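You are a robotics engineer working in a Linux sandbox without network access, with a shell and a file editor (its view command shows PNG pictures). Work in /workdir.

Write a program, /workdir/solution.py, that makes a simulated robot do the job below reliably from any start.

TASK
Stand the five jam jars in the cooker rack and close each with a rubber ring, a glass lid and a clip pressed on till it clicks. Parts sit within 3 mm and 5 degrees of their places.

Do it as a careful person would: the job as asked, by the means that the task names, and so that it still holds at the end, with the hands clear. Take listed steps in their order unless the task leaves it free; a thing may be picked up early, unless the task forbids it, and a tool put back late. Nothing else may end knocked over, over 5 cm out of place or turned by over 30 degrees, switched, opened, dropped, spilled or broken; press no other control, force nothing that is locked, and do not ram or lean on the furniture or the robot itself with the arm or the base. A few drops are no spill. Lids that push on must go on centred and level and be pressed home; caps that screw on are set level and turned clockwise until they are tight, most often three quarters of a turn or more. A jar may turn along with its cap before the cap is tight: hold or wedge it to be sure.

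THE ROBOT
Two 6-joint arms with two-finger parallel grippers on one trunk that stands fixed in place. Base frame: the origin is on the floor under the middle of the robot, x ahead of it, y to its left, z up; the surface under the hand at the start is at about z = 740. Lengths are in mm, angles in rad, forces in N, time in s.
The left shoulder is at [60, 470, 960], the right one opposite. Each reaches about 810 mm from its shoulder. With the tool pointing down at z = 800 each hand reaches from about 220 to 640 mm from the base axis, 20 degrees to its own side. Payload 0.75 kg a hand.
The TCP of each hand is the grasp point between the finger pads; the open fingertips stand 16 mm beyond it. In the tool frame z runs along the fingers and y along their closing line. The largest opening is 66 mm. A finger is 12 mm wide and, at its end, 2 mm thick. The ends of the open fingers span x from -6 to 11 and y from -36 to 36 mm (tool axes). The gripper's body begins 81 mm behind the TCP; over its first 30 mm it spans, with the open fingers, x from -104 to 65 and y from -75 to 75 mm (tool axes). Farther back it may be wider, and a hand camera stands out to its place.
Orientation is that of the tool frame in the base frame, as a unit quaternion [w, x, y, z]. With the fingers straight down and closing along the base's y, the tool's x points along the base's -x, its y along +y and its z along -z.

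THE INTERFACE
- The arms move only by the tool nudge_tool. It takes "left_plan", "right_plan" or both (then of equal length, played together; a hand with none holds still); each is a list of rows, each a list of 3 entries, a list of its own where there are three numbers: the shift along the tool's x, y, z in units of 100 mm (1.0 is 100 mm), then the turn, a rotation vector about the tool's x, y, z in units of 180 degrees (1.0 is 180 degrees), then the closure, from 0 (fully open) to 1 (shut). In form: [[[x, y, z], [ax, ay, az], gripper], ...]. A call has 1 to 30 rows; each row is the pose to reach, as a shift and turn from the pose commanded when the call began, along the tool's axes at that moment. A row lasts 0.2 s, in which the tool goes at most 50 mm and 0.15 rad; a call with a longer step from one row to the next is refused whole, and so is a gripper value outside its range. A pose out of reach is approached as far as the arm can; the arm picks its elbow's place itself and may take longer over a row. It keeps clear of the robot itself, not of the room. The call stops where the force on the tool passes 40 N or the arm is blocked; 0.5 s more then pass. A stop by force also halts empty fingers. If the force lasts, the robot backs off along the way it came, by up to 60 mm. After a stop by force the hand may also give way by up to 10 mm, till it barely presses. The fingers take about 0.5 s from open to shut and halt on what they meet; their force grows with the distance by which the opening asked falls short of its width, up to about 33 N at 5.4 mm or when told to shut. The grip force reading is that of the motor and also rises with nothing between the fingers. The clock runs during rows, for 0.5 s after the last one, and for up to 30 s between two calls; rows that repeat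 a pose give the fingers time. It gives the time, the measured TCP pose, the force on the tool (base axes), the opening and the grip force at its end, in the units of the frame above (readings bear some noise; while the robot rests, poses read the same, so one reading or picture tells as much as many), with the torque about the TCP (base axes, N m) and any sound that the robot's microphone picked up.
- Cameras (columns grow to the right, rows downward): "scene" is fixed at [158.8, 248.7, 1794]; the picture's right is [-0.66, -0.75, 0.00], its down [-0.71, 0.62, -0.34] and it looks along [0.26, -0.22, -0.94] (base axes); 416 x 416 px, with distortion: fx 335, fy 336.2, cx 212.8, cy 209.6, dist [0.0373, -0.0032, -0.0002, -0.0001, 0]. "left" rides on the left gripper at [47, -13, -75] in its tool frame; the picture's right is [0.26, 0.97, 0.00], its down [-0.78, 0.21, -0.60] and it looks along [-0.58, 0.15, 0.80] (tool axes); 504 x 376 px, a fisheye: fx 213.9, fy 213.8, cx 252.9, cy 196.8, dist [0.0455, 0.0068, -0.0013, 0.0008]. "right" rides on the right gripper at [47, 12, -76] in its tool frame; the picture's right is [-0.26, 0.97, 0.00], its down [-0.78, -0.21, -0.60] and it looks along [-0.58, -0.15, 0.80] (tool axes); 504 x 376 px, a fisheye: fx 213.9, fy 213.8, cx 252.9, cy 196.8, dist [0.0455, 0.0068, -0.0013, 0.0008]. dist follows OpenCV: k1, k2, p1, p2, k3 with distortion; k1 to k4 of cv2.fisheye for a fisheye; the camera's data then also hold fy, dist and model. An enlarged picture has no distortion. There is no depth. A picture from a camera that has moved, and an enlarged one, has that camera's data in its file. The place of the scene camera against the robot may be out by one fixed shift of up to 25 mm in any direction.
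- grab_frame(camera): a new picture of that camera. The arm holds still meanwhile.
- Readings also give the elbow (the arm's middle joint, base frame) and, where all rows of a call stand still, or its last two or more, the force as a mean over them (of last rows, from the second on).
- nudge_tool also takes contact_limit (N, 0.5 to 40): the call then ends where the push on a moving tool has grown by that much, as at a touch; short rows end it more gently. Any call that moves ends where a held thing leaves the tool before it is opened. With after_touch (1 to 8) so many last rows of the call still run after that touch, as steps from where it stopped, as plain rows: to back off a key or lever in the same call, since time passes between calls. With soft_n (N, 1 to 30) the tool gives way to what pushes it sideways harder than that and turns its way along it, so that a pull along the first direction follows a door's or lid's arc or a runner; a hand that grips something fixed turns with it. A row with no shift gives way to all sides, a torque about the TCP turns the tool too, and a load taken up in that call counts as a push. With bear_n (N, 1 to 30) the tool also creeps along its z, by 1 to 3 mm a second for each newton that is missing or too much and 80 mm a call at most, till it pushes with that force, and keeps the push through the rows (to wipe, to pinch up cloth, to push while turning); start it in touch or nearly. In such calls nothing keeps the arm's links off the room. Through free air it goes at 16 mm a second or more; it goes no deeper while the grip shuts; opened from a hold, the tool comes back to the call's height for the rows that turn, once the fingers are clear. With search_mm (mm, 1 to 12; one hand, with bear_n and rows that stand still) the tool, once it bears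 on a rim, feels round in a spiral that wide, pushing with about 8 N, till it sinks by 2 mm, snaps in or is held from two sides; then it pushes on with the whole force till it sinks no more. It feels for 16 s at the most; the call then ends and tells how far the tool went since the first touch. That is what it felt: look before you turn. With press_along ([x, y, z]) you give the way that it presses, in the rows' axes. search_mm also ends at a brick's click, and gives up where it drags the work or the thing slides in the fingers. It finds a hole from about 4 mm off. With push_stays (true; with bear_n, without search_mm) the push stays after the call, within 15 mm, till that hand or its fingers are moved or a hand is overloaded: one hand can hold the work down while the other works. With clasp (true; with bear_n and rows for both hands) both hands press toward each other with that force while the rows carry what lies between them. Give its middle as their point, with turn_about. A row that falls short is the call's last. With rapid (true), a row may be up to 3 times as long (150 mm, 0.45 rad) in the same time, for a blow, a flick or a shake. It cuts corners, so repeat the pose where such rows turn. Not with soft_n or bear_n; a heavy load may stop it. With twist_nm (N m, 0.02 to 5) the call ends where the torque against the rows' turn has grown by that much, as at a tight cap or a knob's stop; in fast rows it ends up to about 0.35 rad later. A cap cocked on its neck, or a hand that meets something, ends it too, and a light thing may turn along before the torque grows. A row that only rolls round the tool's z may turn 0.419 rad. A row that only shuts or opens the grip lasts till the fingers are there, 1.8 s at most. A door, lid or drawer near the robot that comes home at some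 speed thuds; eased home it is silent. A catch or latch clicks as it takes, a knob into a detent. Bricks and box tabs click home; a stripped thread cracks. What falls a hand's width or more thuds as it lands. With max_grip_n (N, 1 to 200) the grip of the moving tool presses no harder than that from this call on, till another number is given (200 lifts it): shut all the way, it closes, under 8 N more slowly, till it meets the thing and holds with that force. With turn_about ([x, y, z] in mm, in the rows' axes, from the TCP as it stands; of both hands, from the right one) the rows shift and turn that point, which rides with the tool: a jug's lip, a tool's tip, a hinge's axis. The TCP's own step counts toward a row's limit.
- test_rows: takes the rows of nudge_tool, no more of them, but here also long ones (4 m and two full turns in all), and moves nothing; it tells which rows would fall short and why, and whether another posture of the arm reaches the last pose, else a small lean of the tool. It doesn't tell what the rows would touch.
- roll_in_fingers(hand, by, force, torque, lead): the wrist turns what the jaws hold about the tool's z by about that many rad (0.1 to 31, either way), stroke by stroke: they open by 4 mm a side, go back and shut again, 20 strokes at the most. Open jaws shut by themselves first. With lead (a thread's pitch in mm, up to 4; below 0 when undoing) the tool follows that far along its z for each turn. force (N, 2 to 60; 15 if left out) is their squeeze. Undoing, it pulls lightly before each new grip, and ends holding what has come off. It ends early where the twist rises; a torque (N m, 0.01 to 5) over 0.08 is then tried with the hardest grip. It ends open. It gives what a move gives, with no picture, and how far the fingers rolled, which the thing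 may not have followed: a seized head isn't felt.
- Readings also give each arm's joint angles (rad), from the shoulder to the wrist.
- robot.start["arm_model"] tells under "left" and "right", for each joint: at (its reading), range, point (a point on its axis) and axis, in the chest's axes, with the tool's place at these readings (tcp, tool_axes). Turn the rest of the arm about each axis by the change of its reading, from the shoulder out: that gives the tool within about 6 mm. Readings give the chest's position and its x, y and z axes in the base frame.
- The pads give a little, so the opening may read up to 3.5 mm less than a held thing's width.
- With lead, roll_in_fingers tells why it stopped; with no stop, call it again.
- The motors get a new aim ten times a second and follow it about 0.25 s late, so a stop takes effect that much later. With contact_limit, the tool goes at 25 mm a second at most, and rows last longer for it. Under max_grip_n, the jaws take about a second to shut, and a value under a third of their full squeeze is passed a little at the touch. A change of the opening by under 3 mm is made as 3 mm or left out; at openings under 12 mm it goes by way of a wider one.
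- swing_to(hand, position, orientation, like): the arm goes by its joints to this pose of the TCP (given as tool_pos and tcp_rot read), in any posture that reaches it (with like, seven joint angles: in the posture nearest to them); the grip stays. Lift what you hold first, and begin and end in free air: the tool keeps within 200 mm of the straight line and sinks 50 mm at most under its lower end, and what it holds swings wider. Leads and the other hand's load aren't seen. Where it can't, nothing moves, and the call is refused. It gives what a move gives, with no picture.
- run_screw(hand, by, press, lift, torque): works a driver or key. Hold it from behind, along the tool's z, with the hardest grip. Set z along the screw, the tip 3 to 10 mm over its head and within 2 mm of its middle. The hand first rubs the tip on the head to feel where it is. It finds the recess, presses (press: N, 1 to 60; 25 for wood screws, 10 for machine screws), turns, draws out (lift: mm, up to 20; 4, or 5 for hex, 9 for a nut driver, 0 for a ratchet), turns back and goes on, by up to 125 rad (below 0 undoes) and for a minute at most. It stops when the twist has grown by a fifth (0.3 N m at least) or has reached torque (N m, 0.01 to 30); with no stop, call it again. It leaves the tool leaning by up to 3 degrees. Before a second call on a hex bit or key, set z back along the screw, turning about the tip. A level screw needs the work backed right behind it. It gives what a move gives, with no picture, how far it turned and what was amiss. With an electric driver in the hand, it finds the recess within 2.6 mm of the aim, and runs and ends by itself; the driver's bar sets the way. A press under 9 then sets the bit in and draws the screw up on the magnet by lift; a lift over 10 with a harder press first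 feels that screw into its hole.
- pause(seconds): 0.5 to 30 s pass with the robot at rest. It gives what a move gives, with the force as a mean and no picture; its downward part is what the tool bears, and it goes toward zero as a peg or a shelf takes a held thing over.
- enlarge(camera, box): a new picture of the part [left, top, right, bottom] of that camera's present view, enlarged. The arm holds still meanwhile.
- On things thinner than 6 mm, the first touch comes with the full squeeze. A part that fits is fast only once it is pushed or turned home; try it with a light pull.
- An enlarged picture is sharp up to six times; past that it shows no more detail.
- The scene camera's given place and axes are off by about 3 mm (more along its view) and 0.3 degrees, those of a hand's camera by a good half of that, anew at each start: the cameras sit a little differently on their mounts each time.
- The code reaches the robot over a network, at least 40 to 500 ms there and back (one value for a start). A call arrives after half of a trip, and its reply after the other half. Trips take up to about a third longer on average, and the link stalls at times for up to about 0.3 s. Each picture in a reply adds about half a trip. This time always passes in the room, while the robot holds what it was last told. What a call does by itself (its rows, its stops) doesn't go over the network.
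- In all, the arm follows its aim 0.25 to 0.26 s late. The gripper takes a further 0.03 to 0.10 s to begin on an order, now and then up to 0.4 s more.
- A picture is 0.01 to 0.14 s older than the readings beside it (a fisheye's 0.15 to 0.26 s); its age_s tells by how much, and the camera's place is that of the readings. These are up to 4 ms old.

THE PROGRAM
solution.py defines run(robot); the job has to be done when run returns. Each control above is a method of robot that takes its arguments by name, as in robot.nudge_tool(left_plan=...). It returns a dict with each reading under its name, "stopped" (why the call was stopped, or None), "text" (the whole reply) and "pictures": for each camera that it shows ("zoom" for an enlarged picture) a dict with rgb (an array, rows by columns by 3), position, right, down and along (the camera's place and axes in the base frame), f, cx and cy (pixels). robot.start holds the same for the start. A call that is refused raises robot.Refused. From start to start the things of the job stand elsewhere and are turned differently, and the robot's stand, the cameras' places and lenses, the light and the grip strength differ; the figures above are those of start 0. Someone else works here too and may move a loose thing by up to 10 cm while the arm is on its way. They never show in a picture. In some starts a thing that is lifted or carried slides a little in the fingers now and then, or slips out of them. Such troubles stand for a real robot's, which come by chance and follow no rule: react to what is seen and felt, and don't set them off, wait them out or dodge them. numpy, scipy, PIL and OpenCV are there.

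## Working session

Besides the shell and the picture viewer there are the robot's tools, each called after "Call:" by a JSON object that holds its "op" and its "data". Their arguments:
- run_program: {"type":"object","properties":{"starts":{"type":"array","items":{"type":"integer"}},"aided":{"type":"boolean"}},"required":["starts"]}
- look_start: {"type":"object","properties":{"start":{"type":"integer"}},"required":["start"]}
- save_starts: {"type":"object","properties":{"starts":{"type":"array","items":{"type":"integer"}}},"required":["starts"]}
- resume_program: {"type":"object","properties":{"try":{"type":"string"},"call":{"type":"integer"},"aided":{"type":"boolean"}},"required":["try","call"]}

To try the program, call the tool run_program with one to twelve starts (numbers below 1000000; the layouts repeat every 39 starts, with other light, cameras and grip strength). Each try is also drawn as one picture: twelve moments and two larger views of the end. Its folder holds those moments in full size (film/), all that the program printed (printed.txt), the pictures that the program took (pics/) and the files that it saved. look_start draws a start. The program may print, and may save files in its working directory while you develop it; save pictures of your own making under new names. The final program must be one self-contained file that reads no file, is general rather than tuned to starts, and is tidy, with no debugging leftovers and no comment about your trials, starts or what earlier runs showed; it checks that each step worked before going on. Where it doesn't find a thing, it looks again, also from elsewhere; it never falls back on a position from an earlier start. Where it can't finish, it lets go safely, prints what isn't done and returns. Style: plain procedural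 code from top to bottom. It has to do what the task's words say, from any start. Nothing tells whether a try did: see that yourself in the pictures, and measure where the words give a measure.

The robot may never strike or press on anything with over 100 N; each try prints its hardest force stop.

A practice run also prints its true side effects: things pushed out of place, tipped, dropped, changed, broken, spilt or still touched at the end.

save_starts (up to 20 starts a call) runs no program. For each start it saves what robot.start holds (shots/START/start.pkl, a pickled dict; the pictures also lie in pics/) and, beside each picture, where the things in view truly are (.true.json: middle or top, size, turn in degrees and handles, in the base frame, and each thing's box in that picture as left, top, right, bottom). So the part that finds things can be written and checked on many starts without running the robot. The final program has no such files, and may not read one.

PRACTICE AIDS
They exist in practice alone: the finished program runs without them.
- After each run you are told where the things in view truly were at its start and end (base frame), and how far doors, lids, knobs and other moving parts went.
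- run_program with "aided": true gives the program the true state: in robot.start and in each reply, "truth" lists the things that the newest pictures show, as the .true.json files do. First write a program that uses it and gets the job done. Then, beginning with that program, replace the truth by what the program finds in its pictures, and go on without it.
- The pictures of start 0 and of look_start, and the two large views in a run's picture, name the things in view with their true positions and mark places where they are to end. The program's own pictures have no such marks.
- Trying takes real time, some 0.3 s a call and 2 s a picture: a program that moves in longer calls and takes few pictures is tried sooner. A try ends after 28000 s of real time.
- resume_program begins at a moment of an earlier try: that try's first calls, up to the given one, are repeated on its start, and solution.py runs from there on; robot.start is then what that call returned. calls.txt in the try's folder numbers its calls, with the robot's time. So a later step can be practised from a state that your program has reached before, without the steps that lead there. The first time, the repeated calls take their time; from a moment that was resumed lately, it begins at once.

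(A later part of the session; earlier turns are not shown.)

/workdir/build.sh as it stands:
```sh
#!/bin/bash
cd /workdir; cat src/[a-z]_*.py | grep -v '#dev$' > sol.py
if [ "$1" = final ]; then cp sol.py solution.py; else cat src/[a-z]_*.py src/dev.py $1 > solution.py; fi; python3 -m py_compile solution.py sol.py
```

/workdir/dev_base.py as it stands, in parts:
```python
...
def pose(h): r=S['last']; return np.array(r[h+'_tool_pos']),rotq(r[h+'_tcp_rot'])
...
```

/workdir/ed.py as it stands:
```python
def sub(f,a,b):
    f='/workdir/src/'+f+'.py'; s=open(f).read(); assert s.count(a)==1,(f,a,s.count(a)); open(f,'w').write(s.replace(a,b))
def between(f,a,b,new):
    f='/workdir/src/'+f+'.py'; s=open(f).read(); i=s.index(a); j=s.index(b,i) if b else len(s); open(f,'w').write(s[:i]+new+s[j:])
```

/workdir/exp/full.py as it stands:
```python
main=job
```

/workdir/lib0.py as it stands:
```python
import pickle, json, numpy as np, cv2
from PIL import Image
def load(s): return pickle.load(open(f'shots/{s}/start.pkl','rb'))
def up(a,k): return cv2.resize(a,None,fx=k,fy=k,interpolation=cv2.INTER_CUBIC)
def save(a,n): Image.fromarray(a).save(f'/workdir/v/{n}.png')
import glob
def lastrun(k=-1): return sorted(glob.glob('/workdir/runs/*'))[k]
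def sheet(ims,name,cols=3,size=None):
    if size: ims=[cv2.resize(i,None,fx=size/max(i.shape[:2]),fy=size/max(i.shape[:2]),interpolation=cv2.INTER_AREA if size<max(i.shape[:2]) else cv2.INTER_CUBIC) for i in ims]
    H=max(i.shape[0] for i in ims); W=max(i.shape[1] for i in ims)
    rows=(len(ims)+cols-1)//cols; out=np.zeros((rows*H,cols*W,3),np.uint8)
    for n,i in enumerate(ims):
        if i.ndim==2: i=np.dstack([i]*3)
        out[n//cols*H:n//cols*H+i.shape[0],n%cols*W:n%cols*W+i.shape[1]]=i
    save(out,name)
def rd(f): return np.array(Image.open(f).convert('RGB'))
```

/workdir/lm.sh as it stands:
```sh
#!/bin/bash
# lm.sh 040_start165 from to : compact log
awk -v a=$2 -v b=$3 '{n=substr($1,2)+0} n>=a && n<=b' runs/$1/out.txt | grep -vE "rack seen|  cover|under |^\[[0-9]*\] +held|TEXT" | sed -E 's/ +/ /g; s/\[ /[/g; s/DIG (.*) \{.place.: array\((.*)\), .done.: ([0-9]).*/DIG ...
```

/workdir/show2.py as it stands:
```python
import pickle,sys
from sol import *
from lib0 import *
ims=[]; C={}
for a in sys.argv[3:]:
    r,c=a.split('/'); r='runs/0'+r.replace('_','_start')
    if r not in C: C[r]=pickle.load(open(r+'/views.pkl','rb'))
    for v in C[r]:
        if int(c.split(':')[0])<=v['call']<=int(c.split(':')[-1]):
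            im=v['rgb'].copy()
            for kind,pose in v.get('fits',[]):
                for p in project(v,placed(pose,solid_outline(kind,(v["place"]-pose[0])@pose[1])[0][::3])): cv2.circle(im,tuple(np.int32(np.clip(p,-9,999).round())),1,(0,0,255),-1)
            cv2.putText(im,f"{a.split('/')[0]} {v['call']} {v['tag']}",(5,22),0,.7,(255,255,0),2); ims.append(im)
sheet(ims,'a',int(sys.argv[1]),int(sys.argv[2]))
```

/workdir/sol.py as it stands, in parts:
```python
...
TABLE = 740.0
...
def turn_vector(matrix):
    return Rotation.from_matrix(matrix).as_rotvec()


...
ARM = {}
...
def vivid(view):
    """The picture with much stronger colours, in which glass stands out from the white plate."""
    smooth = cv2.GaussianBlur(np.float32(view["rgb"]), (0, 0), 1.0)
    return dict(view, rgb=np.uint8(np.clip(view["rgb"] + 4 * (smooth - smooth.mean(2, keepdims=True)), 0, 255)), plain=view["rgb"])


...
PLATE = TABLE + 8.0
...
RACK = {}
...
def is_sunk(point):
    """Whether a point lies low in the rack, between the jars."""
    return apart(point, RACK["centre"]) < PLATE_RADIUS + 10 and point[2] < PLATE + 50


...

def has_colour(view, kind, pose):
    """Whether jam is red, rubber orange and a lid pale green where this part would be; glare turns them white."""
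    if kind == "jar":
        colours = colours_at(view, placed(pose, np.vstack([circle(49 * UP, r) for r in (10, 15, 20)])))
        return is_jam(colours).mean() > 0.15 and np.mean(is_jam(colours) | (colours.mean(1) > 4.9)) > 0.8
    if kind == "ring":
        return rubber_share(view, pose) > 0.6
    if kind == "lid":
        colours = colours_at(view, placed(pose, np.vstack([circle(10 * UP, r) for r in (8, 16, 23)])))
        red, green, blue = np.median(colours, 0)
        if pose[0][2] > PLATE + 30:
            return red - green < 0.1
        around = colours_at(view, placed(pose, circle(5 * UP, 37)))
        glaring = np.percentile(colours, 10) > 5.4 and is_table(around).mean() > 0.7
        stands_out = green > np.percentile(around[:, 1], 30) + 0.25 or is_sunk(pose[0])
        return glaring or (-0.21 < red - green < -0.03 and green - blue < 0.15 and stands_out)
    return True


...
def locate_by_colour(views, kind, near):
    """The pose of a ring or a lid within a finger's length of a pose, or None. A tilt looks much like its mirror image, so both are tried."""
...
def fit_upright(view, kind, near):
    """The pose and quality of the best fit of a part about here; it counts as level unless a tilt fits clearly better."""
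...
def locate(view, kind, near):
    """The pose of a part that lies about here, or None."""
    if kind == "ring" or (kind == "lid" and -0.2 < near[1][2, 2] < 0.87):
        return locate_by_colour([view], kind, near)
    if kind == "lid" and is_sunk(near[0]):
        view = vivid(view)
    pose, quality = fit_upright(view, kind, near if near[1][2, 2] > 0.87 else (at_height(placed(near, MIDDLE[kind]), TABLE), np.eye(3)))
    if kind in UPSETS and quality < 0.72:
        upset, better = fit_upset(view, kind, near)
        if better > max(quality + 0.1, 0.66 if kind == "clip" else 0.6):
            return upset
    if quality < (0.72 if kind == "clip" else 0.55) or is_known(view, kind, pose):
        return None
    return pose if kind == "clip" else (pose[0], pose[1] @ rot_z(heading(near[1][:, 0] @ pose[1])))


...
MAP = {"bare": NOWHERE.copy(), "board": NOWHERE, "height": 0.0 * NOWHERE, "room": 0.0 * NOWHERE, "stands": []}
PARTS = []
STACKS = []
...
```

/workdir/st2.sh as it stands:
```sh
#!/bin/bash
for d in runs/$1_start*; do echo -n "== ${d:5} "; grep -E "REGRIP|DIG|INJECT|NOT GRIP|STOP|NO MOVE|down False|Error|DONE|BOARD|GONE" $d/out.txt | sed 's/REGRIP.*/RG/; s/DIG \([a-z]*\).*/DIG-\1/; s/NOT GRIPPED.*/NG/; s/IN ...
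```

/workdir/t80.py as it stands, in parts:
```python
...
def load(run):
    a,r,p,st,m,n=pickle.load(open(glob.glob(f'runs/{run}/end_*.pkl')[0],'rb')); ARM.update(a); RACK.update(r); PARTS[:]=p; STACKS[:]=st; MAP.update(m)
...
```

Call:
{"op": "run_program", "data": {"starts": [366,368,369,371,372,373,375,377,378,402]}}

```text
start 366: the program ran to its end; ended at 1201 s after 849 calls; force stops 0; side effects: none; picture: runs/060_start366/film.png
truly, at the start (base frame, mm): cooker rack middle [470.0, -30.0, 761.0], turned -90.0 degrees; jam jar middle [586.0, 171.0, 773.0], turned 154.0 degrees; rubber ring middle [583.0, -250.0, 761.0], turned -73.0 degrees; glass lid middle [372.0, -223.0, 745.0], turned -156.0 degrees; jam jar middle [385.0, 440.0, 773.0], turned -127.0 degrees; rubber ring middle [579.0, -332.0, 761.0], turned -128.0 degrees; glass lid middle [728.0, -349.0, 745.0], turned -31.0 degrees; jam jar middle [298.0, -15.0, 773.0], turned 51.0 degrees; rubber ring middle [574.0, -420.0, 761.0], turned -88.0 degrees; glass lid middle [301.0, -107.0, 745.0], turned 167.0 degrees; jam jar middle [374.0, 304.0, 773.0], turned 37.0 degrees; rubber ring middle [502.0, -290.0, 761.0], turned -53.0 degrees; glass lid middle [369.0, -451.0, 745.0], turned 112.0 degrees; jam jar middle [639.0, 300.0, 773.0], turned -110.0 degrees; rubber ring middle [497.0, -372.0, 761.0], turned -108.0 degrees; glass lid middle [391.0, -325.0, 745.0], turned 144.0 degrees
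truly, at the end (base frame, mm): cooker rack middle [470.0, -30.0, 761.0], turned -90.0 degrees; jam jar middle [411.0, -74.0, 781.0], turned 153.0 degrees; rubber ring middle [495.0, 38.0, 809.0], turned -22.0 degrees; glass lid middle [549.0, -31.0, 816.0], turned 112.0 degrees; jam jar middle [411.0, 15.0, 781.0], turned -67.0 degrees; rubber ring middle [545.0, -31.0, 809.0], turned -83.0 degrees; glass lid middle [412.0, -73.0, 816.0], turned 88.0 degrees; jam jar middle [495.0, -100.0, 781.0], turned -39.0 degrees; rubber ring middle [411.0, -79.0, 809.0], turned -6.0 degrees; glass lid middle [497.0, 42.0, 816.0], turned -148.0 degrees; jam jar middle [496.0, 42.0, 781.0], turned 97.0 degrees; rubber ring middle [495.0, -104.0, 809.0], turned -7.0 degrees; glass lid middle [495.0, -100.0, 816.0], turned 37.0 degrees; jam jar middle [549.0, -31.0, 781.0], turned -95.0 degrees; rubber ring middle [407.0, 14.0, 809.0], turned -78.0 degrees; glass lid middle [411.0, 15.0, 816.0], turned 66.0 degrees

start 368: the program ran to its end; ended at 1227 s after 866 calls; force stops 0; side effects: none; picture: runs/060_start368/film.png
truly, at the start (base frame, mm): cooker rack middle [445.0, -93.0, 761.0], turned -94.0 degrees; jam jar middle [410.0, 311.0, 773.0], turned -129.0 degrees; rubber ring middle [535.0, -315.0, 761.0], turned -72.0 degrees; glass lid middle [257.0, -259.0, 745.0], turned 104.0 degrees; jam jar middle [619.0, 230.0, 773.0], turned 23.0 degrees; rubber ring middle [532.0, -398.0, 761.0], turned -127.0 degrees; glass lid middle [250.0, -150.0, 745.0], turned -84.0 degrees; jam jar middle [305.0, 282.0, 773.0], turned 68.0 degrees; rubber ring middle [528.0, -486.0, 761.0], turned -87.0 degrees; glass lid middle [346.0, -389.0,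 745.0], turned -3.0 degrees; jam jar middle [500.0, 428.0, 773.0], turned -155.0 degrees; rubber ring middle [455.0, -356.0, 761.0], turned -52.0 degrees; glass lid middle [247.0, -355.0, 745.0], turned -16.0 degrees; jam jar middle [424.0, 142.0, 773.0], turned -120.0 degrees; rubber ring middle [450.0, -439.0, 761.0], turned -107.0 degrees; glass lid middle [294.0, -473.0, 745.0], turned -142.0 degrees
truly, at the end (base frame, mm): cooker rack middle [445.0, -93.0, 761.0], turned -94.0 degrees; jam jar middle [475.0, -25.0, 781.0], turned -36.0 degrees; rubber ring middle [474.0, -29.0, 809.0], turned -19.0 degrees; glass lid middle [390.0, -45.0, 816.0], turned 16.0 degrees; jam jar middle [383.0, -134.0, 781.0], turned -8.0 degrees; rubber ring middle [524.0, -101.0, 809.0], turned 11.0 degrees; glass lid middle [383.0, -134.0, 816.0], turned 156.0 degrees; jam jar middle [389.0, -44.0, 781.0], turned 161.0 degrees; rubber ring middle [467.0, -170.0, 809.0], turned 43.0 degrees; glass lid middle [474.0, -25.0, 816.0], turned 130.0 degrees; jam jar middle [523.0, -98.0, 781.0], turned 160.0 degrees; rubber ring middle [379.0, -134.0, 809.0], turned -96.0 degrees; glass lid middle [465.0, -167.0, 816.0], turned -59.0 degrees; jam jar middle [465.0, -167.0, 781.0], turned -75.0 degrees; rubber ring middle [385.0, -44.0, 809.0], turned -99.0 degrees; glass lid middle [523.0, -97.0, 816.0], turned 174.0 degrees

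start 369: the program ran to its end; ended at 1702 s after 1208 calls; force stops 0; side effects: none; picture: runs/060_start369/film.png
truly, at the start (base frame, mm): cooker rack middle [495.0, 8.0, 761.0], turned -85.0 degrees; jam jar middle [661.0, 467.0, 773.0], turned -18.0 degrees; rubber ring middle [589.0, -180.0, 761.0], turned -70.0 degrees; glass lid middle [299.0, -141.0, 745.0], turned -45.0 degrees; jam jar middle [610.0, 215.0, 773.0], turned -80.0 degrees; rubber ring middle [590.0, -263.0, 761.0], turned -125.0 degrees; glass lid middle [417.0, -209.0, 745.0], turned -156.0 degrees; jam jar middle [353.0, 243.0, 773.0], turned 123.0 degrees; rubber ring middle [589.0, -351.0, 761.0], turned -85.0 degrees; glass lid middle [712.0, -254.0, 745.0], turned 11.0 degrees; jam jar middle [314.0, 122.0, 773.0], turned -65.0 degrees; rubber ring middle [511.0, -225.0, 761.0], turned -50.0 degrees; glass lid middle [378.0, -356.0, 745.0], turned 29.0 degrees; jam jar middle [484.0, 244.0, 773.0], turned 79.0 degrees; rubber ring middle [510.0, -307.0, 761.0], turned -105.0 degrees; glass lid middle [312.0, -233.0, 745.0], turned -28.0 degrees
truly, at the end (base frame, mm): cooker rack middle [495.0, 8.0, 761.0], turned -85.0 degrees; jam jar middle [572.0, 13.0, 781.0], turned -93.0 degrees; rubber ring middle [513.0, 86.0, 809.0], turned -167.0 degrees; glass lid middle [515.0, 82.0, 816.0], turned 30.0 degrees; jam jar middle [440.0, -42.0, 781.0], turned -112.0 degrees; rubber ring middle [443.0, -45.0, 809.0], turned 27.0 degrees; glass lid middle [431.0, 46.0, 816.0], turned 132.0 degrees; jam jar middle [431.0, 45.0, 781.0], turned 72.0 degrees; rubber ring middle [427.0, 48.0, 809.0], turned 59.0 degrees; glass lid middle [441.0, -41.0,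 816.0], turned 10.0 degrees; jam jar middle [528.0, -62.0, 781.0], turned -94.0 degrees; rubber ring middle [527.0, -66.0, 809.0], turned -16.0 degrees; glass lid middle [571.0, 14.0, 816.0], turned -46.0 degrees; jam jar middle [514.0, 82.0, 781.0], turned 20.0 degrees; rubber ring middle [572.0, 10.0, 809.0], turned -20.0 degrees; glass lid middle [528.0, -63.0, 816.0], turned -127.0 degrees

start 371: the program ran to its end; ended at 1486 s after 873 calls; force stops 0; side effects: none; picture: runs/060_start371/film.png
truly, at the start (base frame, mm): cooker rack middle [470.0, 70.0, 761.0], turned -90.0 degrees; jam jar middle [459.0, 450.0, 773.0], turned -177.0 degrees; rubber ring middle [611.0, -164.0, 761.0], turned -69.0 degrees; glass lid middle [286.0, -92.0, 745.0], turned -145.0 degrees; jam jar middle [617.0, 531.0, 773.0], turned -9.0 degrees; rubber ring middle [613.0, -247.0, 761.0], turned -124.0 degrees; glass lid middle [413.0, -248.0, 745.0], turned -94.0 degrees; jam jar middle [324.0, 426.0, 773.0], turned -57.0 degrees; rubber ring middle [614.0, -335.0, 761.0], turned -84.0 degrees; glass lid middle [428.0, -329.0, 745.0], turned 7.0 degrees; jam jar middle [494.0, 355.0, 773.0], turned -175.0 degrees; rubber ring middle [533.0, -210.0, 761.0], turned -49.0 degrees; glass lid middle [403.0, -106.0, 745.0], turned 20.0 degrees; jam jar middle [688.0, 344.0, 773.0], turned -118.0 degrees; rubber ring middle [534.0, -292.0, 761.0], turned -104.0 degrees; glass lid middle [310.0, -310.0, 745.0], turned 8.0 degrees
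truly, at the end (base frame, mm): cooker rack middle [470.0, 70.0, 761.0], turned -90.0 degrees; jam jar middle [493.0, 140.0, 781.0], turned -147.0 degrees; rubber ring middle [410.0, 110.0, 809.0], turned -20.0 degrees; glass lid middle [494.0, 139.0, 816.0], turned -66.0 degrees; jam jar middle [548.0, 69.0, 781.0], turned -68.0 degrees; glass lid middle [412.0, 114.0, 816.0], turned 172.0 degrees; jam jar middle [411.0, 114.0, 781.0], turned -1.0 degrees; rubber ring middle [408.0, 23.0, 809.0], turned -47.0 degrees; glass lid middle [548.0, 69.0, 816.0], turned -54.0 degrees; jam jar middle [411.0, 25.0, 781.0], turned -162.0 degrees; rubber ring middle [495.0, -6.0, 809.0], turned -21.0 degrees; glass lid middle [496.0, -2.0, 816.0], turned -25.0 degrees; jam jar middle [496.0, -2.0, 781.0], turned -163.0 degrees; glass lid middle [411.0, 26.0, 816.0], turned -95.0 degrees; jar clip middle [411.0, 114.0, 815.0], turned -34.0 degrees; jar clip middle [411.0, 25.0, 815.0], turned 101.0 degrees

start 372: the program ran to its end; ended at 1608 s after 1033 calls; force stops 0; side effects: none; picture: runs/060_start372/film.png
truly, at the start (base frame, mm): cooker rack middle [501.0, 133.0, 761.0], turned -103.0 degrees; jam jar middle [568.0, 584.0, 773.0], turned 82.0 degrees; rubber ring middle [585.0, -113.0, 761.0], turned -73.0 degrees; glass lid middle [277.0, 235.0, 745.0], turned 89.0 degrees; jam jar middle [594.0, 345.0, 773.0], turned -103.0 degrees; rubber ring middle [581.0, -195.0, 761.0], turned -128.0 degrees; glass lid middle [718.0, -245.0, 745.0], turned 121.0 degrees; jam jar middle [698.0, 387.0, 773.0], turned -33.0 degrees; rubber ring middle [576.0, -283.0, 761.0], turned -88.0 degrees; glass lid middle [393.0, -243.0, 745.0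], turned 57.0 degrees; jam jar middle [331.0, 352.0, 773.0], turned 33.0 degrees; rubber ring middle [504.0, -153.0, 761.0], turned -53.0 degrees; glass lid middle [310.0, 51.0, 745.0], turned -167.0 degrees; jam jar middle [456.0, 376.0, 773.0], turned -99.0 degrees; rubber ring middle [500.0, -235.0, 761.0], turned -108.0 degrees; glass lid middle [400.0, -148.0, 745.0], turned 147.0 degrees
truly, at the end (base frame, mm): cooker rack middle [502.0, 133.0, 761.0], turned -103.0 degrees; jam jar middle [510.0, 59.0, 781.0], turned 67.0 degrees; rubber ring middle [575.0, 117.0, 809.0], turned -137.0 degrees; glass lid middle [578.0, 114.0, 816.0], turned -151.0 degrees; jam jar middle [578.0, 114.0, 781.0], turned -118.0 degrees; rubber ring middle [432.0, 103.0, 809.0], turned -61.0 degrees; glass lid middle [435.0, 105.0, 816.0], turned 151.0 degrees; jam jar middle [454.0, 190.0, 781.0], turned 11.0 degrees; rubber ring middle [507.0, 56.0, 809.0], turned -46.0 degrees; glass lid middle [510.0, 58.0, 816.0], turned -48.0 degrees; jam jar middle [434.0, 105.0, 781.0], turned 102.0 degrees; rubber ring middle [453.0, 194.0, 809.0], turned -167.0 degrees; glass lid middle [540.0, 196.0, 816.0], turned 163.0 degrees; jam jar middle [540.0, 196.0, 781.0], turned -68.0 degrees; rubber ring middle [539.0, 200.0, 809.0], turned -166.0 degrees; glass lid middle [454.0, 190.0, 816.0], turned -92.0 degrees

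start 373: the program ran to its end; ended at 1619 s after 1026 calls; force stops 0; side effects: none; picture: runs/060_start373/film.png
truly, at the start (base frame, mm): cooker rack middle [485.0, 21.0, 761.0], turned -8.0 degrees; jam jar middle [570.0, 328.0, 773.0], turned -67.0 degrees; rubber ring middle [592.0, -168.0, 761.0], turned -70.0 degrees; glass lid middle [426.0, -360.0, 745.0], turned 10.0 degrees; jam jar middle [720.0, 322.0, 773.0], turned 152.0 degrees; rubber ring middle [592.0, -251.0, 761.0], turned -125.0 degrees; glass lid middle [413.0, -209.0, 745.0], turned -18.0 degrees; jam jar middle [616.0, 213.0, 773.0], turned -48.0 degrees; rubber ring middle [592.0, -339.0, 761.0], turned -85.0 degrees; glass lid middle [681.0, -268.0, 745.0], turned 168.0 degrees; jam jar middle [603.0, 471.0, 773.0], turned -145.0 degrees; rubber ring middle [513.0, -213.0, 761.0], turned -50.0 degrees; glass lid middle [317.0, -217.0, 745.0], turned -160.0 degrees; jam jar middle [404.0, 370.0, 773.0], turned 92.0 degrees; rubber ring middle [513.0, -295.0, 761.0], turned -105.0 degrees; glass lid middle [324.0, -369.0, 745.0], turned 154.0 degrees
truly, at the end (base frame, mm): cooker rack middle [485.0, 21.0, 761.0], turned -8.0 degrees; jam jar middle [497.0, 95.0, 781.0], turned -112.0 degrees; rubber ring middle [522.0, -48.0, 809.0], turned -13.0 degrees; glass lid middle [517.0, -240.0, 763.0], turned -23.0 degrees; jam jar middle [522.0, -45.0, 781.0], turned 124.0 degrees; rubber ring middle [559.0, 32.0, 809.0], turned -59.0 degrees; glass lid middle [563.0, 34.0, 816.0], turned 87.0 degrees; jam jar middle [562.0, 34.0, 781.0], turned -123.0 degrees; rubber ring middle [414.0, 50.0, 809.0], turned -60.0 degrees; glass lid middle [417.0,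 52.0, 816.0], turned -132.0 degrees; jam jar middle [434.0, -35.0, 781.0], turned 139.0 degrees; rubber ring middle [430.0, -36.0, 809.0], turned -73.0 degrees; glass lid middle [497.0, 94.0, 816.0], turned -39.0 degrees; jam jar middle [417.0, 52.0, 781.0], turned -103.0 degrees; rubber ring middle [493.0, 92.0, 809.0], turned -58.0 degrees; glass lid middle [523.0, -44.0, 816.0], turned -84.0 degrees
Not done: the place near x 419, y -73 lacks its lid, clip.

start 375: the program ran to its end; ended at 1186 s after 832 calls; force stops 0; side effects: none; picture: runs/060_start375/film.png
truly, at the start (base frame, mm): cooker rack middle [479.0, 26.0, 761.0], turned -180.0 degrees; jam jar middle [569.0, 473.0, 773.0], turned -31.0 degrees; rubber ring middle [554.0, -188.0, 761.0], turned -68.0 degrees; glass lid middle [353.0, -365.0, 745.0], turned -93.0 degrees; jam jar middle [682.0, 477.0, 773.0], turned 93.0 degrees; rubber ring middle [557.0, -270.0, 761.0], turned -123.0 degrees; glass lid middle [337.0, -250.0, 745.0], turned 134.0 degrees; jam jar middle [616.0, 239.0, 773.0], turned -79.0 degrees; rubber ring middle [559.0, -359.0, 761.0], turned -83.0 degrees; glass lid middle [656.0, -284.0, 745.0], turned -86.0 degrees; jam jar middle [314.0, 356.0, 773.0], turned 22.0 degrees; rubber ring middle [477.0, -235.0, 761.0], turned -48.0 degrees; glass lid middle [306.0, -153.0, 745.0], turned -176.0 degrees; jam jar middle [533.0, 249.0, 773.0], turned 92.0 degrees; rubber ring middle [479.0, -317.0, 761.0], turned -103.0 degrees; glass lid middle [384.0, -149.0, 745.0], turned -180.0 degrees
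truly, at the end (base frame, mm): cooker rack middle [479.0, 26.0, 761.0], turned -180.0 degrees; jam jar middle [407.0, -1.0, 781.0], turned -61.0 degrees; rubber ring middle [548.0, 3.0, 809.0], turned -62.0 degrees; glass lid middle [407.0, -1.0, 816.0], turned 11.0 degrees; jam jar middle [553.0, 4.0, 781.0], turned 78.0 degrees; rubber ring middle [523.0, 85.0, 809.0], turned -43.0 degrees; glass lid middle [478.0, -53.0, 816.0], turned -135.0 degrees; jam jar middle [478.0, -52.0, 781.0], turned -123.0 degrees; rubber ring middle [403.0, -3.0, 809.0], turned -47.0 degrees; glass lid middle [552.0, 5.0, 816.0], turned -40.0 degrees; jam jar middle [434.0, 84.0, 781.0], turned -172.0 degrees; rubber ring middle [477.0, -57.0, 809.0], turned -15.0 degrees; glass lid middle [526.0, 87.0, 816.0], turned -145.0 degrees; jam jar middle [525.0, 87.0, 781.0], turned 96.0 degrees; rubber ring middle [432.0, 80.0, 809.0], turned -31.0 degrees; glass lid middle [434.0, 83.0, 816.0], turned 88.0 degrees

start 377: the program ran to its end; ended at 1162 s after 798 calls; force stops 0; side effects: none; picture: runs/060_start377/film.png
truly, at the start (base frame, mm): cooker rack middle [468.0, 10.0, 761.0], turned -90.0 degrees; jam jar middle [648.0, 311.0, 773.0], turned 165.0 degrees; rubber ring middle [589.0, -180.0, 761.0], turned -70.0 degrees; glass lid middle [428.0, -164.0, 745.0], turned -90.0 degrees; jam jar middle [550.0, 235.0, 773.0], turned 126.0 degrees; rubber ring middle [590.0, -263.0, 761.0], turned -125.0 degrees; glass lid middle [292.0, -108.0, 745.0], turned 70.0 degrees; jam jar middle [343.0, 228.0, 773.0], turned 113.0 degrees; rubber ring middle [589.0, -351.0, 761.0], turned -85.0 degrees; glass lid middle [380.0, -268.0, 745.0],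 turned 151.0 degrees; jam jar middle [419.0, 319.0, 773.0], turned -116.0 degrees; rubber ring middle [511.0, -225.0, 761.0], turned -50.0 degrees; glass lid middle [391.0, -382.0, 745.0], turned -46.0 degrees; jam jar middle [326.0, 338.0, 773.0], turned 9.0 degrees; rubber ring middle [510.0, -307.0, 761.0], turned -105.0 degrees; glass lid middle [304.0, -21.0, 745.0], turned -164.0 degrees
truly, at the end (base frame, mm): cooker rack middle [468.0, 10.0, 761.0], turned -90.0 degrees; jam jar middle [490.0, -64.0, 781.0], turned 142.0 degrees; rubber ring middle [542.0, 5.0, 809.0], turned -60.0 degrees; glass lid middle [407.0, 54.0, 816.0], turned -134.0 degrees; jam jar middle [545.0, 7.0, 781.0], turned 155.0 degrees; rubber ring middle [403.0, 52.0, 809.0], turned -71.0 degrees; glass lid middle [409.0, -37.0, 816.0], turned -36.0 degrees; jam jar middle [408.0, -36.0, 781.0], turned -9.0 degrees; rubber ring middle [490.0, -67.0, 809.0], turned -18.0 degrees; glass lid middle [545.0, 7.0, 816.0], turned 46.0 degrees; jam jar middle [493.0, 80.0, 781.0], turned -9.0 degrees; glass lid middle [491.0, -63.0, 816.0], turned -152.0 degrees; jam jar middle [407.0, 53.0, 781.0], turned 10.0 degrees; rubber ring middle [490.0, 77.0, 809.0], turned -45.0 degrees; glass lid middle [494.0, 80.0, 816.0], turned -119.0 degrees; jar clip middle [490.0, -64.0, 815.0], turned -1.0 degrees

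start 378: the program ran to its end; ended at 1075 s after 754 calls; force stops 0; side effects: none; picture: runs/060_start378/film.png
truly, at the start (base frame, mm): cooker rack middle [503.0, -30.0, 761.0], turned 7.0 degrees; jam jar middle [734.0, 393.0, 773.0], turned -34.0 degrees; rubber ring middle [589.0, -223.0, 761.0], turned -69.0 degrees; glass lid middle [307.0, -133.0, 745.0], turned 54.0 degrees; jam jar middle [319.0, 88.0, 773.0], turned -7.0 degrees; rubber ring middle [590.0, -305.0, 761.0], turned -124.0 degrees; glass lid middle [390.0, -329.0, 745.0], turned -113.0 degrees; jam jar middle [505.0, 248.0, 773.0], turned 92.0 degrees; rubber ring middle [591.0, -394.0, 761.0], turned -84.0 degrees; glass lid middle [302.0, -424.0, 745.0], turned -80.0 degrees; jam jar middle [672.0, 271.0, 773.0], turned 84.0 degrees; rubber ring middle [511.0, -268.0, 761.0], turned -49.0 degrees; glass lid middle [405.0, -224.0, 745.0], turned 58.0 degrees; jam jar middle [478.0, 330.0, 773.0], turned -26.0 degrees; rubber ring middle [511.0, -350.0, 761.0], turned -104.0 degrees; glass lid middle [388.0, -424.0, 745.0], turned -3.0 degrees
truly, at the end (base frame, mm): cooker rack middle [503.0, -30.0, 761.0], turned 7.0 degrees; jam jar middle [574.0, 2.0, 781.0], turned -63.0 degrees; rubber ring middle [494.0, 40.0, 809.0], turned -39.0 degrees; glass lid middle [575.0, 2.0, 816.0], turned 85.0 degrees; jam jar middle [557.0, -84.0, 781.0], turned -36.0 degrees; rubber ring middle [571.0, 1.0, 809.0], turned -69.0 degrees; glass lid middle [558.0, -84.0, 816.0], turned 157.0 degrees; jam jar middle [496.0, 44.0, 781.0], turned 107.0 degrees; rubber ring middle [463.0, -101.0, 809.0], turned -25.0 degrees; glass lid middle [465.0, -98.0, 816.0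], turned -139.0 degrees; jam jar middle [431.0, -16.0, 781.0], turned 98.0 degrees; rubber ring middle [427.0, -17.0, 809.0], turned -69.0 degrees; glass lid middle [496.0, 44.0, 816.0], turned -24.0 degrees; jam jar middle [465.0, -98.0, 781.0], turned 29.0 degrees; rubber ring middle [558.0, -88.0, 809.0], turned 3.0 degrees; glass lid middle [431.0, -16.0, 816.0], turned -48.0 degrees

start 402: the program ran to its end; ended at 1242 s after 826 calls; force stops 0; side effects: none; picture: runs/060_start402/film.png
truly, at the start (base frame, mm): cooker rack middle [541.0, 15.0, 761.0], turned -91.0 degrees; jam jar middle [764.0, 299.0, 773.0], turned -91.0 degrees; rubber ring middle [648.0, -197.0, 761.0], turned -66.0 degrees; glass lid middle [370.0, -82.0, 745.0], turned -116.0 degrees; jam jar middle [674.0, 291.0, 773.0], turned 18.0 degrees; rubber ring middle [654.0, -279.0, 761.0], turned -121.0 degrees; glass lid middle [475.0, -245.0, 745.0], turned -95.0 degrees; jam jar middle [366.0, 97.0, 773.0], turned 150.0 degrees; rubber ring middle [659.0, -367.0, 761.0], turned -81.0 degrees; glass lid middle [467.0, -331.0, 745.0], turned 4.0 degrees; jam jar middle [565.0, 344.0, 773.0], turned -41.0 degrees; rubber ring middle [573.0, -246.0, 761.0], turned -46.0 degrees; glass lid middle [385.0, -197.0, 745.0], turned -4.0 degrees; jam jar middle [425.0, 390.0, 773.0], turned -155.0 degrees; rubber ring middle [577.0, -328.0, 761.0], turned -101.0 degrees; glass lid middle [368.0, -306.0, 745.0], turned -23.0 degrees
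truly, at the end (base frame, mm): cooker rack middle [541.0, 15.0, 761.0], turned -91.0 degrees; jam jar middle [480.0, 62.0, 781.0], turned -77.0 degrees; rubber ring middle [563.0, -59.0, 809.0], turned -16.0 degrees; glass lid middle [568.0, 85.0, 816.0], turned -55.0 degrees; jam jar middle [481.0, -30.0, 781.0], turned 1.0 degrees; glass lid middle [481.0, -30.0, 816.0], turned -33.0 degrees; jam jar middle [565.0, -56.0, 781.0], turned 134.0 degrees; rubber ring middle [476.0, 60.0, 809.0], turned -60.0 degrees; glass lid middle [564.0, -55.0, 816.0], turned 126.0 degrees; jam jar middle [568.0, 86.0, 781.0], turned -41.0 degrees; rubber ring middle [564.0, 85.0, 809.0], turned -75.0 degrees; glass lid middle [479.0, 62.0, 816.0], turned -94.0 degrees; jam jar middle [618.0, 12.0, 781.0], turned 56.0 degrees; rubber ring middle [615.0, 10.0, 809.0], turned -58.0 degrees; glass lid middle [619.0, 13.0, 816.0], turned -22.0 degrees; jar clip middle [565.0, -56.0, 815.0], turned 164.0 degrees
```

```bash
cd /workdir; ./st2.sh 060 | grep -v '^$' | cut -c1-220 | head -30; ./lm.sh 060_start373 560 1030 150 | grep -v "stray 0.0" | grep -v "clip\|press" | head -60
```

```text
== 060_start366 849:DONE [4, 4, 4, 4, 4] 
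== 060_start368 862:DONE [4, 4, 4, 4, 4] 
== 060_start369 319:SLIP 468:DIG-ring 517:DIG-ring 530:SLIP 613:SLIP 873:SLIP 1207:DONE [4, 4, 4, 4, 4] 
== 060_start371 451:DF 873:DONE [4, 4, 4, 4, 4] 
== 060_start372 150:DF 357:DF 368:DF 517:SLIP 561:SLIP 1029:DONE [4, 4, 4, 4, 4] 
== 060_start373 396:DF 453:SLIP 1026:DONE [4, 4, 2, 4, 4] 
== 060_start375 648:NG 832:DONE [4, 4, 4, 4, 4] 
== 060_start377 798:DONE [4, 4, 4, 4, 4] 
== 060_start378 754:DONE [4, 4, 4, 4, 4] 
== 060_start402 823:DONE [4, 4, 4, 4, 4] 
[565] down True miss [-0.4 -0.2 1.1] F [0.1 0.5 2.4] 55.0
[568] sight lid 0.74 [-0.3 -0.4 0.6] deg [0. 0. 60.]
[568] MOVE lid right 20 66 0.85 [494.5 -277.5 753.7] -> [418.9 -72.7 810. ] seat
[573] sight lid 0.5 [-1. -0.6 3.8] deg [21. -1.1 -0.1]
[577] stray 0.93 [504.5 -278.3 725.2]
[583] sight lid 0.59 [-10.7 -0.8 28.4] deg [0. 0. 0.]
[586] MOVE lid right 20 66 1.06 [493.8 -279.1 753.6] -> [418.9 -72.7 810. ] seat
[590] sight lid 0.0 [-0.2 0.3 4.8] deg [19.8 -1.2 -0. ]
[594] stray 0.94 [503.4 -278.4 729.1]
[600] sight lid 0.62 [-9.7 -1.3 25.5] deg [0. 0. 0.]
[603] MOVE lid right 20 66 1.06 [493.7 -279.7 754.6] -> [418.9 -72.7 810. ] seat
[607] sight lid 0.0 [-0.1 1. 3.8] deg [19.4 -1.1 0. ]
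[611] stray 0.96 [504. -278.2 728.8]
[617] sight lid 0.59 [-10.2 -1.2 25.2] deg [0. 0. 0.]
[620] MOVE lid right 8 66 1.7 [493.8 -279.5 754.1] -> [418.9 -72.7 810. ] seat
[624] sight lid 0.0 [-0.2 0.7 5.1] deg [17.3 -1.5 0.1]
[628] stray 0.95 [502.5 -278.4 733.4]
[634] sight lid 0.61 [-8.8 -1.3 21.4] deg [0. 0. 0.]
[637] MOVE lid right 32 66 1.87 [493.8 -279.6 754.7] -> [418.9 -72.7 810. ] seat
[641] sight lid 0.0 [0.1 1.1 3.4] deg [20.6 -1.5 0.7]
[645] stray 0.95 [503.8 -278.1 728.8]
[651] sight lid 0.6 [-9.8 -1.4 25.5] deg [0. 0. 0.]
[654] MOVE lid right 32 66 2.79 [493.9 -279.5 754.3] -> [418.9 -72.7 810. ] seat
[658] sight lid 0.0 [-0. 1. 3.8] deg [20.8 -1.3 0.8]
[662] stray 0.93 [504. -278.4 727.2]
[668] sight lid 0.61 [-10.3 -1. 27.1] deg [0. 0. 0.]
[671] MOVE lid right 20 66 1.08 [493.7 -279.4 754.3] -> [418.9 -72.7 810. ] seat
[675] sight lid 0.0 [0. 0.6 4.2] deg [19.2 -1. 0.2]
[679] stray 0.96 [502.9 -278.2 733.4]
[685] sight lid 0.61 [-9. -1.4 21. ] deg [0. 0. 0.]
[688] MOVE lid right 20 66 3.29 [493.9 -279.6 754.4] -> [418.9 -72.7 810. ] seat
[692] sight lid 0.0 [-0.2 0.6 4.1] deg [19.4 -1.1 0.2]
[696] stray 0.94 [501.6 -278.3 736.2]
[702] sight lid 0.58 [-7.7 -0.9 18.2] deg [0. 0. 0.]
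[705] MOVE lid right 43 66 2.92 [493.9 -279.2 754.4] -> [418.9 -72.7 810. ] seat
[709] sight lid 0.0 [-0.2 0.1 4. ] deg [20.4 -1. 0.4]
[713] stray 0.96 [503.3 -278.4 732.3]
[719] sight lid 0.59 [-9.6 -1.2 21.5] deg [0. 0. 0.]
[749] down True miss [0.1 -0.2 1.5] F [-4.4 3.9 3.8] 61.1
[786] down True miss [0.5 -0. 2.6] F [-3.2 2. 3.1] 61.1
[821] down True miss [0.5 -1.7 2.1] F [-5.4 2.5 2.9] 61.1
[857] down True miss [0.7 0.3 1.8] F [-2.6 3.9 5.8] 61.1
[868] MOVE lid right 20 66 1.09 [493.7 -279.6 753.8] -> [418.9 -72.7 810. ] seat
[875] sight lid 0.0 [0. 0.8 4.9] deg [19.5 -1. 0.2]
[879] stray 0.96 [502.8 -278.6 734.1]
[885] sight lid 0.54 [-9. -0.8 18.6] deg [0. 0. 0.]
[888] MOVE lid right 20 66 1.1 [493.8 -279.4 752.8] -> [418.9 -72.7 810. ] seat
[892] sight lid 0.0 [-0. 0.7 5.4] deg [20. -0.8 -0.8]
[896] stray 0.94 [503.1 -278.3 729.9]
[902] sight lid 0.59 [-9.2 -1.1 23.6] deg [0. 0. 0.]
[905] MOVE lid right 20 66 1.12 [493.9 -279.4 753.5] -> [418.9 -72.7 810. ] seat
[909] sight lid 0.0 [-0.2 0.6 5.1] deg [19.3 -0.9 0.2]
[913] stray 0.95 [503.1 -278.2 731.7]
[919] sight lid 0.62 [-9.3 -1.5 23.3] deg [0. 0. 0.]
[922] MOVE lid right 8 66 1.78 [493.8 -279.7 755. ] -> [418.9 -72.7 810. ] seat
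[926] sight lid 0.0 [-0.4 0.9 4. ] deg [17.7 -1.3 0.3]
[930] stray 0.96 [503.8 -278.1 729.8]
[936] sight lid 0.61 [-10. -1.5 25.2] deg [0. 0. 0.]
[939] MOVE lid right 32 66 1.87 [493.8 -279.6 754.9] -> [418.9 -72.7 810. ] seat
[943] sight lid 0.0 [-0. 1. 3.3] deg [20.6 -1.3 0.8]
```

```bash
cd /workdir && ./lm.sh 060_start373 435 500 150 | head -14; python3 show2.py 4 400 60_373/454:462 60_373/570:592 >/dev/null
```

```text
[435] down True miss [-0.2 -0.3 0.4] F [0.4 0.3 1.5] 11.5
[439] sight ring 1.01 [-0.5 -0.5 0.3] deg [0. 0. 0.]
[439] kept state
[439] MOVE lid right 43 66 1.57 [397.6 -396.3 740. ] -> [486.3 56.3 810. ] seat
[444] sight lid 0.85 [0.4 -0.6 0.2] deg [0. 0. 0.]
[450] grip lid 54.7 miss [0.1 0.7 0.6] F [-3.9 0.1 3.1] 54.7
[453] STOP stopped (right hand): the held thing left the tool; the commanded pose is now the measured one
[453] PUT FAILED 0.0
[457] stray 0.49 [510.1 -283. 747.5]
[463] sight lid 0.58 [-15.6 5.5 6.2] deg [17.4 -7.9 -0.9]
[466] stray 0.0 None
[466] MOVE lid right 43 66 1.68 [294.5 -250.2 740. ] -> [486.3 56.3 810. ] seat
[470] sight lid 0.68 [-0.4 0.1 0.3] deg [0. 0. 0.]
[475] grip lid 55.0 miss [0. 0.7 -1.1] F [-1.9 -3. 2.5] 55.0
```

View /workdir/v/a.png

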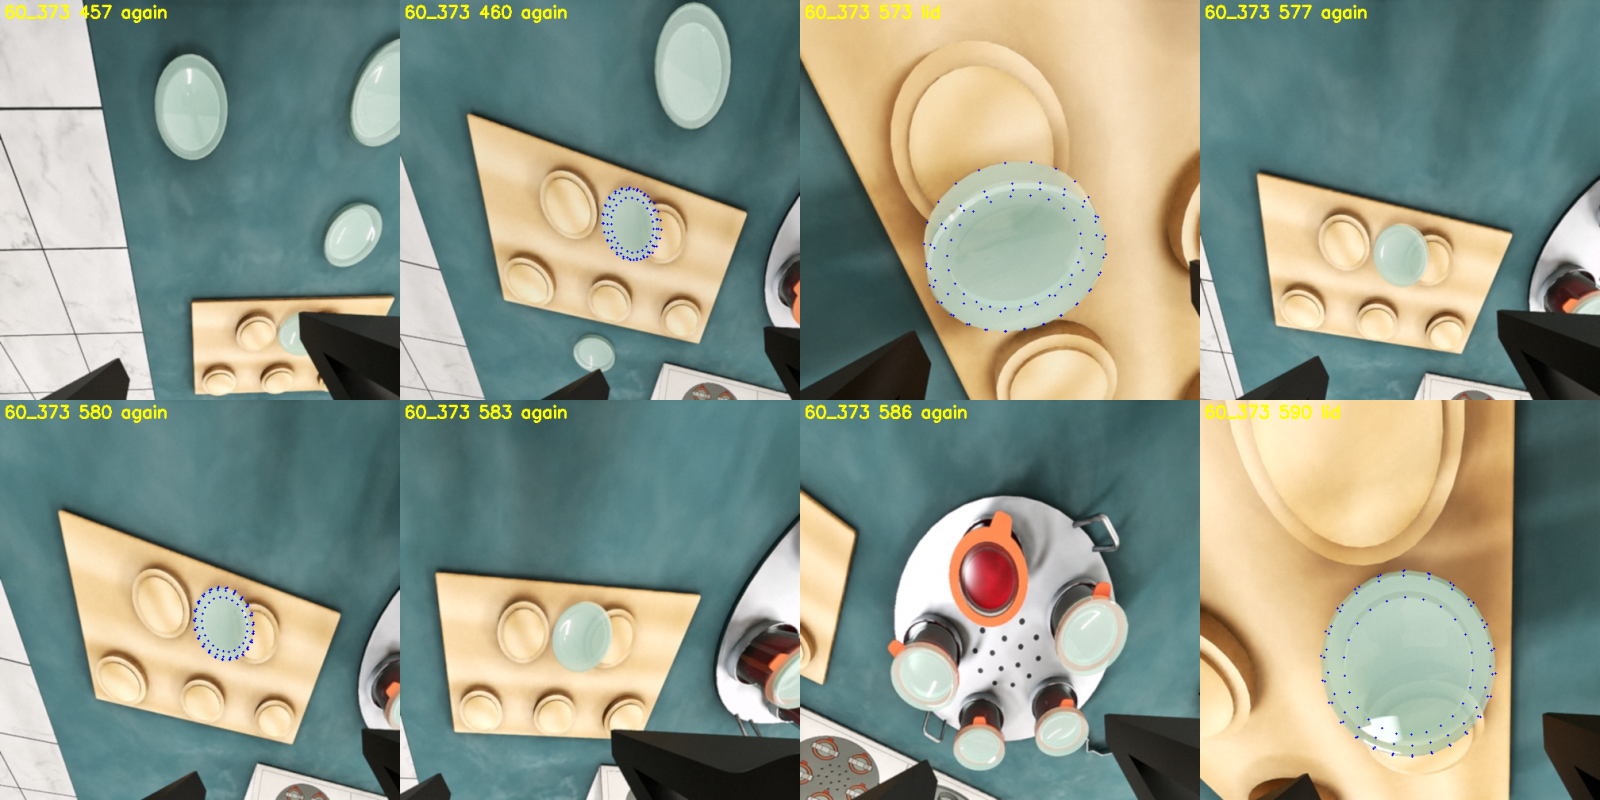

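```bash
cd /workdir && python3 - <<'E'
from ed import *
sub('c_parts','''        stands_out = green > np.percentile(around[:, 1], 30) + 0.25 or is_sunk(pose[0])
''','''        stands_out = green > np.percentile(around[:, 1], 30) + 0.25 or is_on_pale_ground(pose[0])
''')
sub('c_parts','''    if kind == "lid" and is_sunk(near[0]):
''','''    if kind == "lid" and is_on_pale_ground(near[0]):
''')
sub('c_parts','''def has_colour(view, kind, pose):''','''def is_on_pale_ground(point):
    """Whether a part at this point lies low in the rack or, being higher than the table, on the rings' board."""
    return is_sunk(point) or TABLE + 5 < point[2] < PLATE + 30


def has_colour(view, kind, pose):''')
E
./build.sh exp/full.py
cat > t103.py <<'E'
import pickle,glob,time,sys
import sol
from sol import *
np.set_printoptions(precision=1,suppress=True,linewidth=200)
d='runs/060_start373'
a,r,p,st,m,n=pickle.load(open(glob.glob(d+'/end_*.pkl')[0],'rb')); ARM.update(a); RACK.update(r); PARTS[:]=[q for q in p if q['kind']!='lid']; STACKS[:]=st; MAP.update(m)
V=pickle.load(open(d+'/views.pkl','rb'))
for v in V: v['fingers']=v['fingers'].astype(np.float32)
tilt=lambda p: np.degrees(turn_vector(p[1]))[:2]
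for v in V:
    for nt in v.get('notes',[]):
        if nt[1]=='lid' and 570<v['call']<720 and v['tag']=='lid':
            near=nt[4]; vv=vivid(v); pose,q=fit_upright(vv,'lid',near); p2,q2=fit_upright(vv,'lid',pose); print(v['call'],pose[0],tilt(pose),round(q,2),'|',p2[0],tilt(p2),round(q2,2))
A=[v for v in V if v['tag']=='again']
for c in (577,594,611,628):
    vs=[v for v in A if c<=v['call']<=c+6]; vs=vs[1:]+vs[:1]
    p=locate_by_colour(vs,'lid',(np.array([503,-278,735.]),np.eye(3))); print(c,len(vs),p and (p[0],tilt(p)))
    old=sol.fit_outline; sol.fit_outline=lambda v,*a:old(vivid(v),*a)
    p=locate_by_colour(vs,'lid',(np.array([503,-278,735.]),np.eye(3))); print('  vivid',p and (p[0],tilt(p))); sol.fit_outline=old
E
OMP_NUM_THREADS=1 timeout 400 python3 t103.py
```

```text
573 [ 493.5 -279.8  757. ] [0. 0.] 0.49 | [ 493.6 -279.7  757.3] [0. 0.] 0.48
590 [ 493.7 -278.8  758.4] [19.8 -1.4] 0.85 | [ 493.7 -278.9  758.6] [19.5 -1.5] 0.85
607 [ 493.6 -278.7  758.4] [19.5 -1.2] 0.86 | [ 493.6 -278.8  758.5] [19.3 -1.4] 0.86
624 [ 493.6 -278.7  759.1] [17.4 -1.3] 0.86 | [ 493.6 -278.7  759.1] [17.  -1.3] 0.87
641 [ 493.9 -278.6  758.2] [20.9 -1.5] 0.87 | [ 493.9 -278.5  758.1] [20.9 -1.2] 0.87
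658 [ 493.9 -278.6  758.2] [20.7 -1.4] 0.87 | [ 493.9 -278.5  758.1] [21.  -1.4] 0.87
675 [ 493.7 -278.8  758.5] [19.3 -1.3] 0.86 | [ 493.8 -278.9  758.7] [19.2 -1.2] 0.86
692 [ 493.7 -279.   758.6] [19.6 -1.4] 0.85 | [ 493.7 -279.   758.5] [19.7 -1.5] 0.85
709 [ 493.7 -278.8  758.2] [20.9 -0.6] 0.78 | [ 493.7 -278.9  758.2] [20.8 -0.8] 0.78
577 3 (array([ 493.8, -279.1,  753.4]), array([0., 0.]))
  vivid (array([ 494. , -279.7,  753.5]), array([0., 0.]))
594 3 (array([ 493.6, -279.8,  754.9]), array([0., 0.]))
  vivid (array([ 493.6, -280.2,  755.2]), array([0., 0.]))
611 3 (array([ 494.4, -280. ,  750. ]), array([0., 0.]))
  vivid (array([ 494.5, -279.4,  751.4]), array([0., 0.]))
628 3 (array([ 493.8, -279.5,  754.6]), array([0., 0.]))
  vivid (array([ 493.8, -280. ,  754.8]), array([0., 0.]))
```

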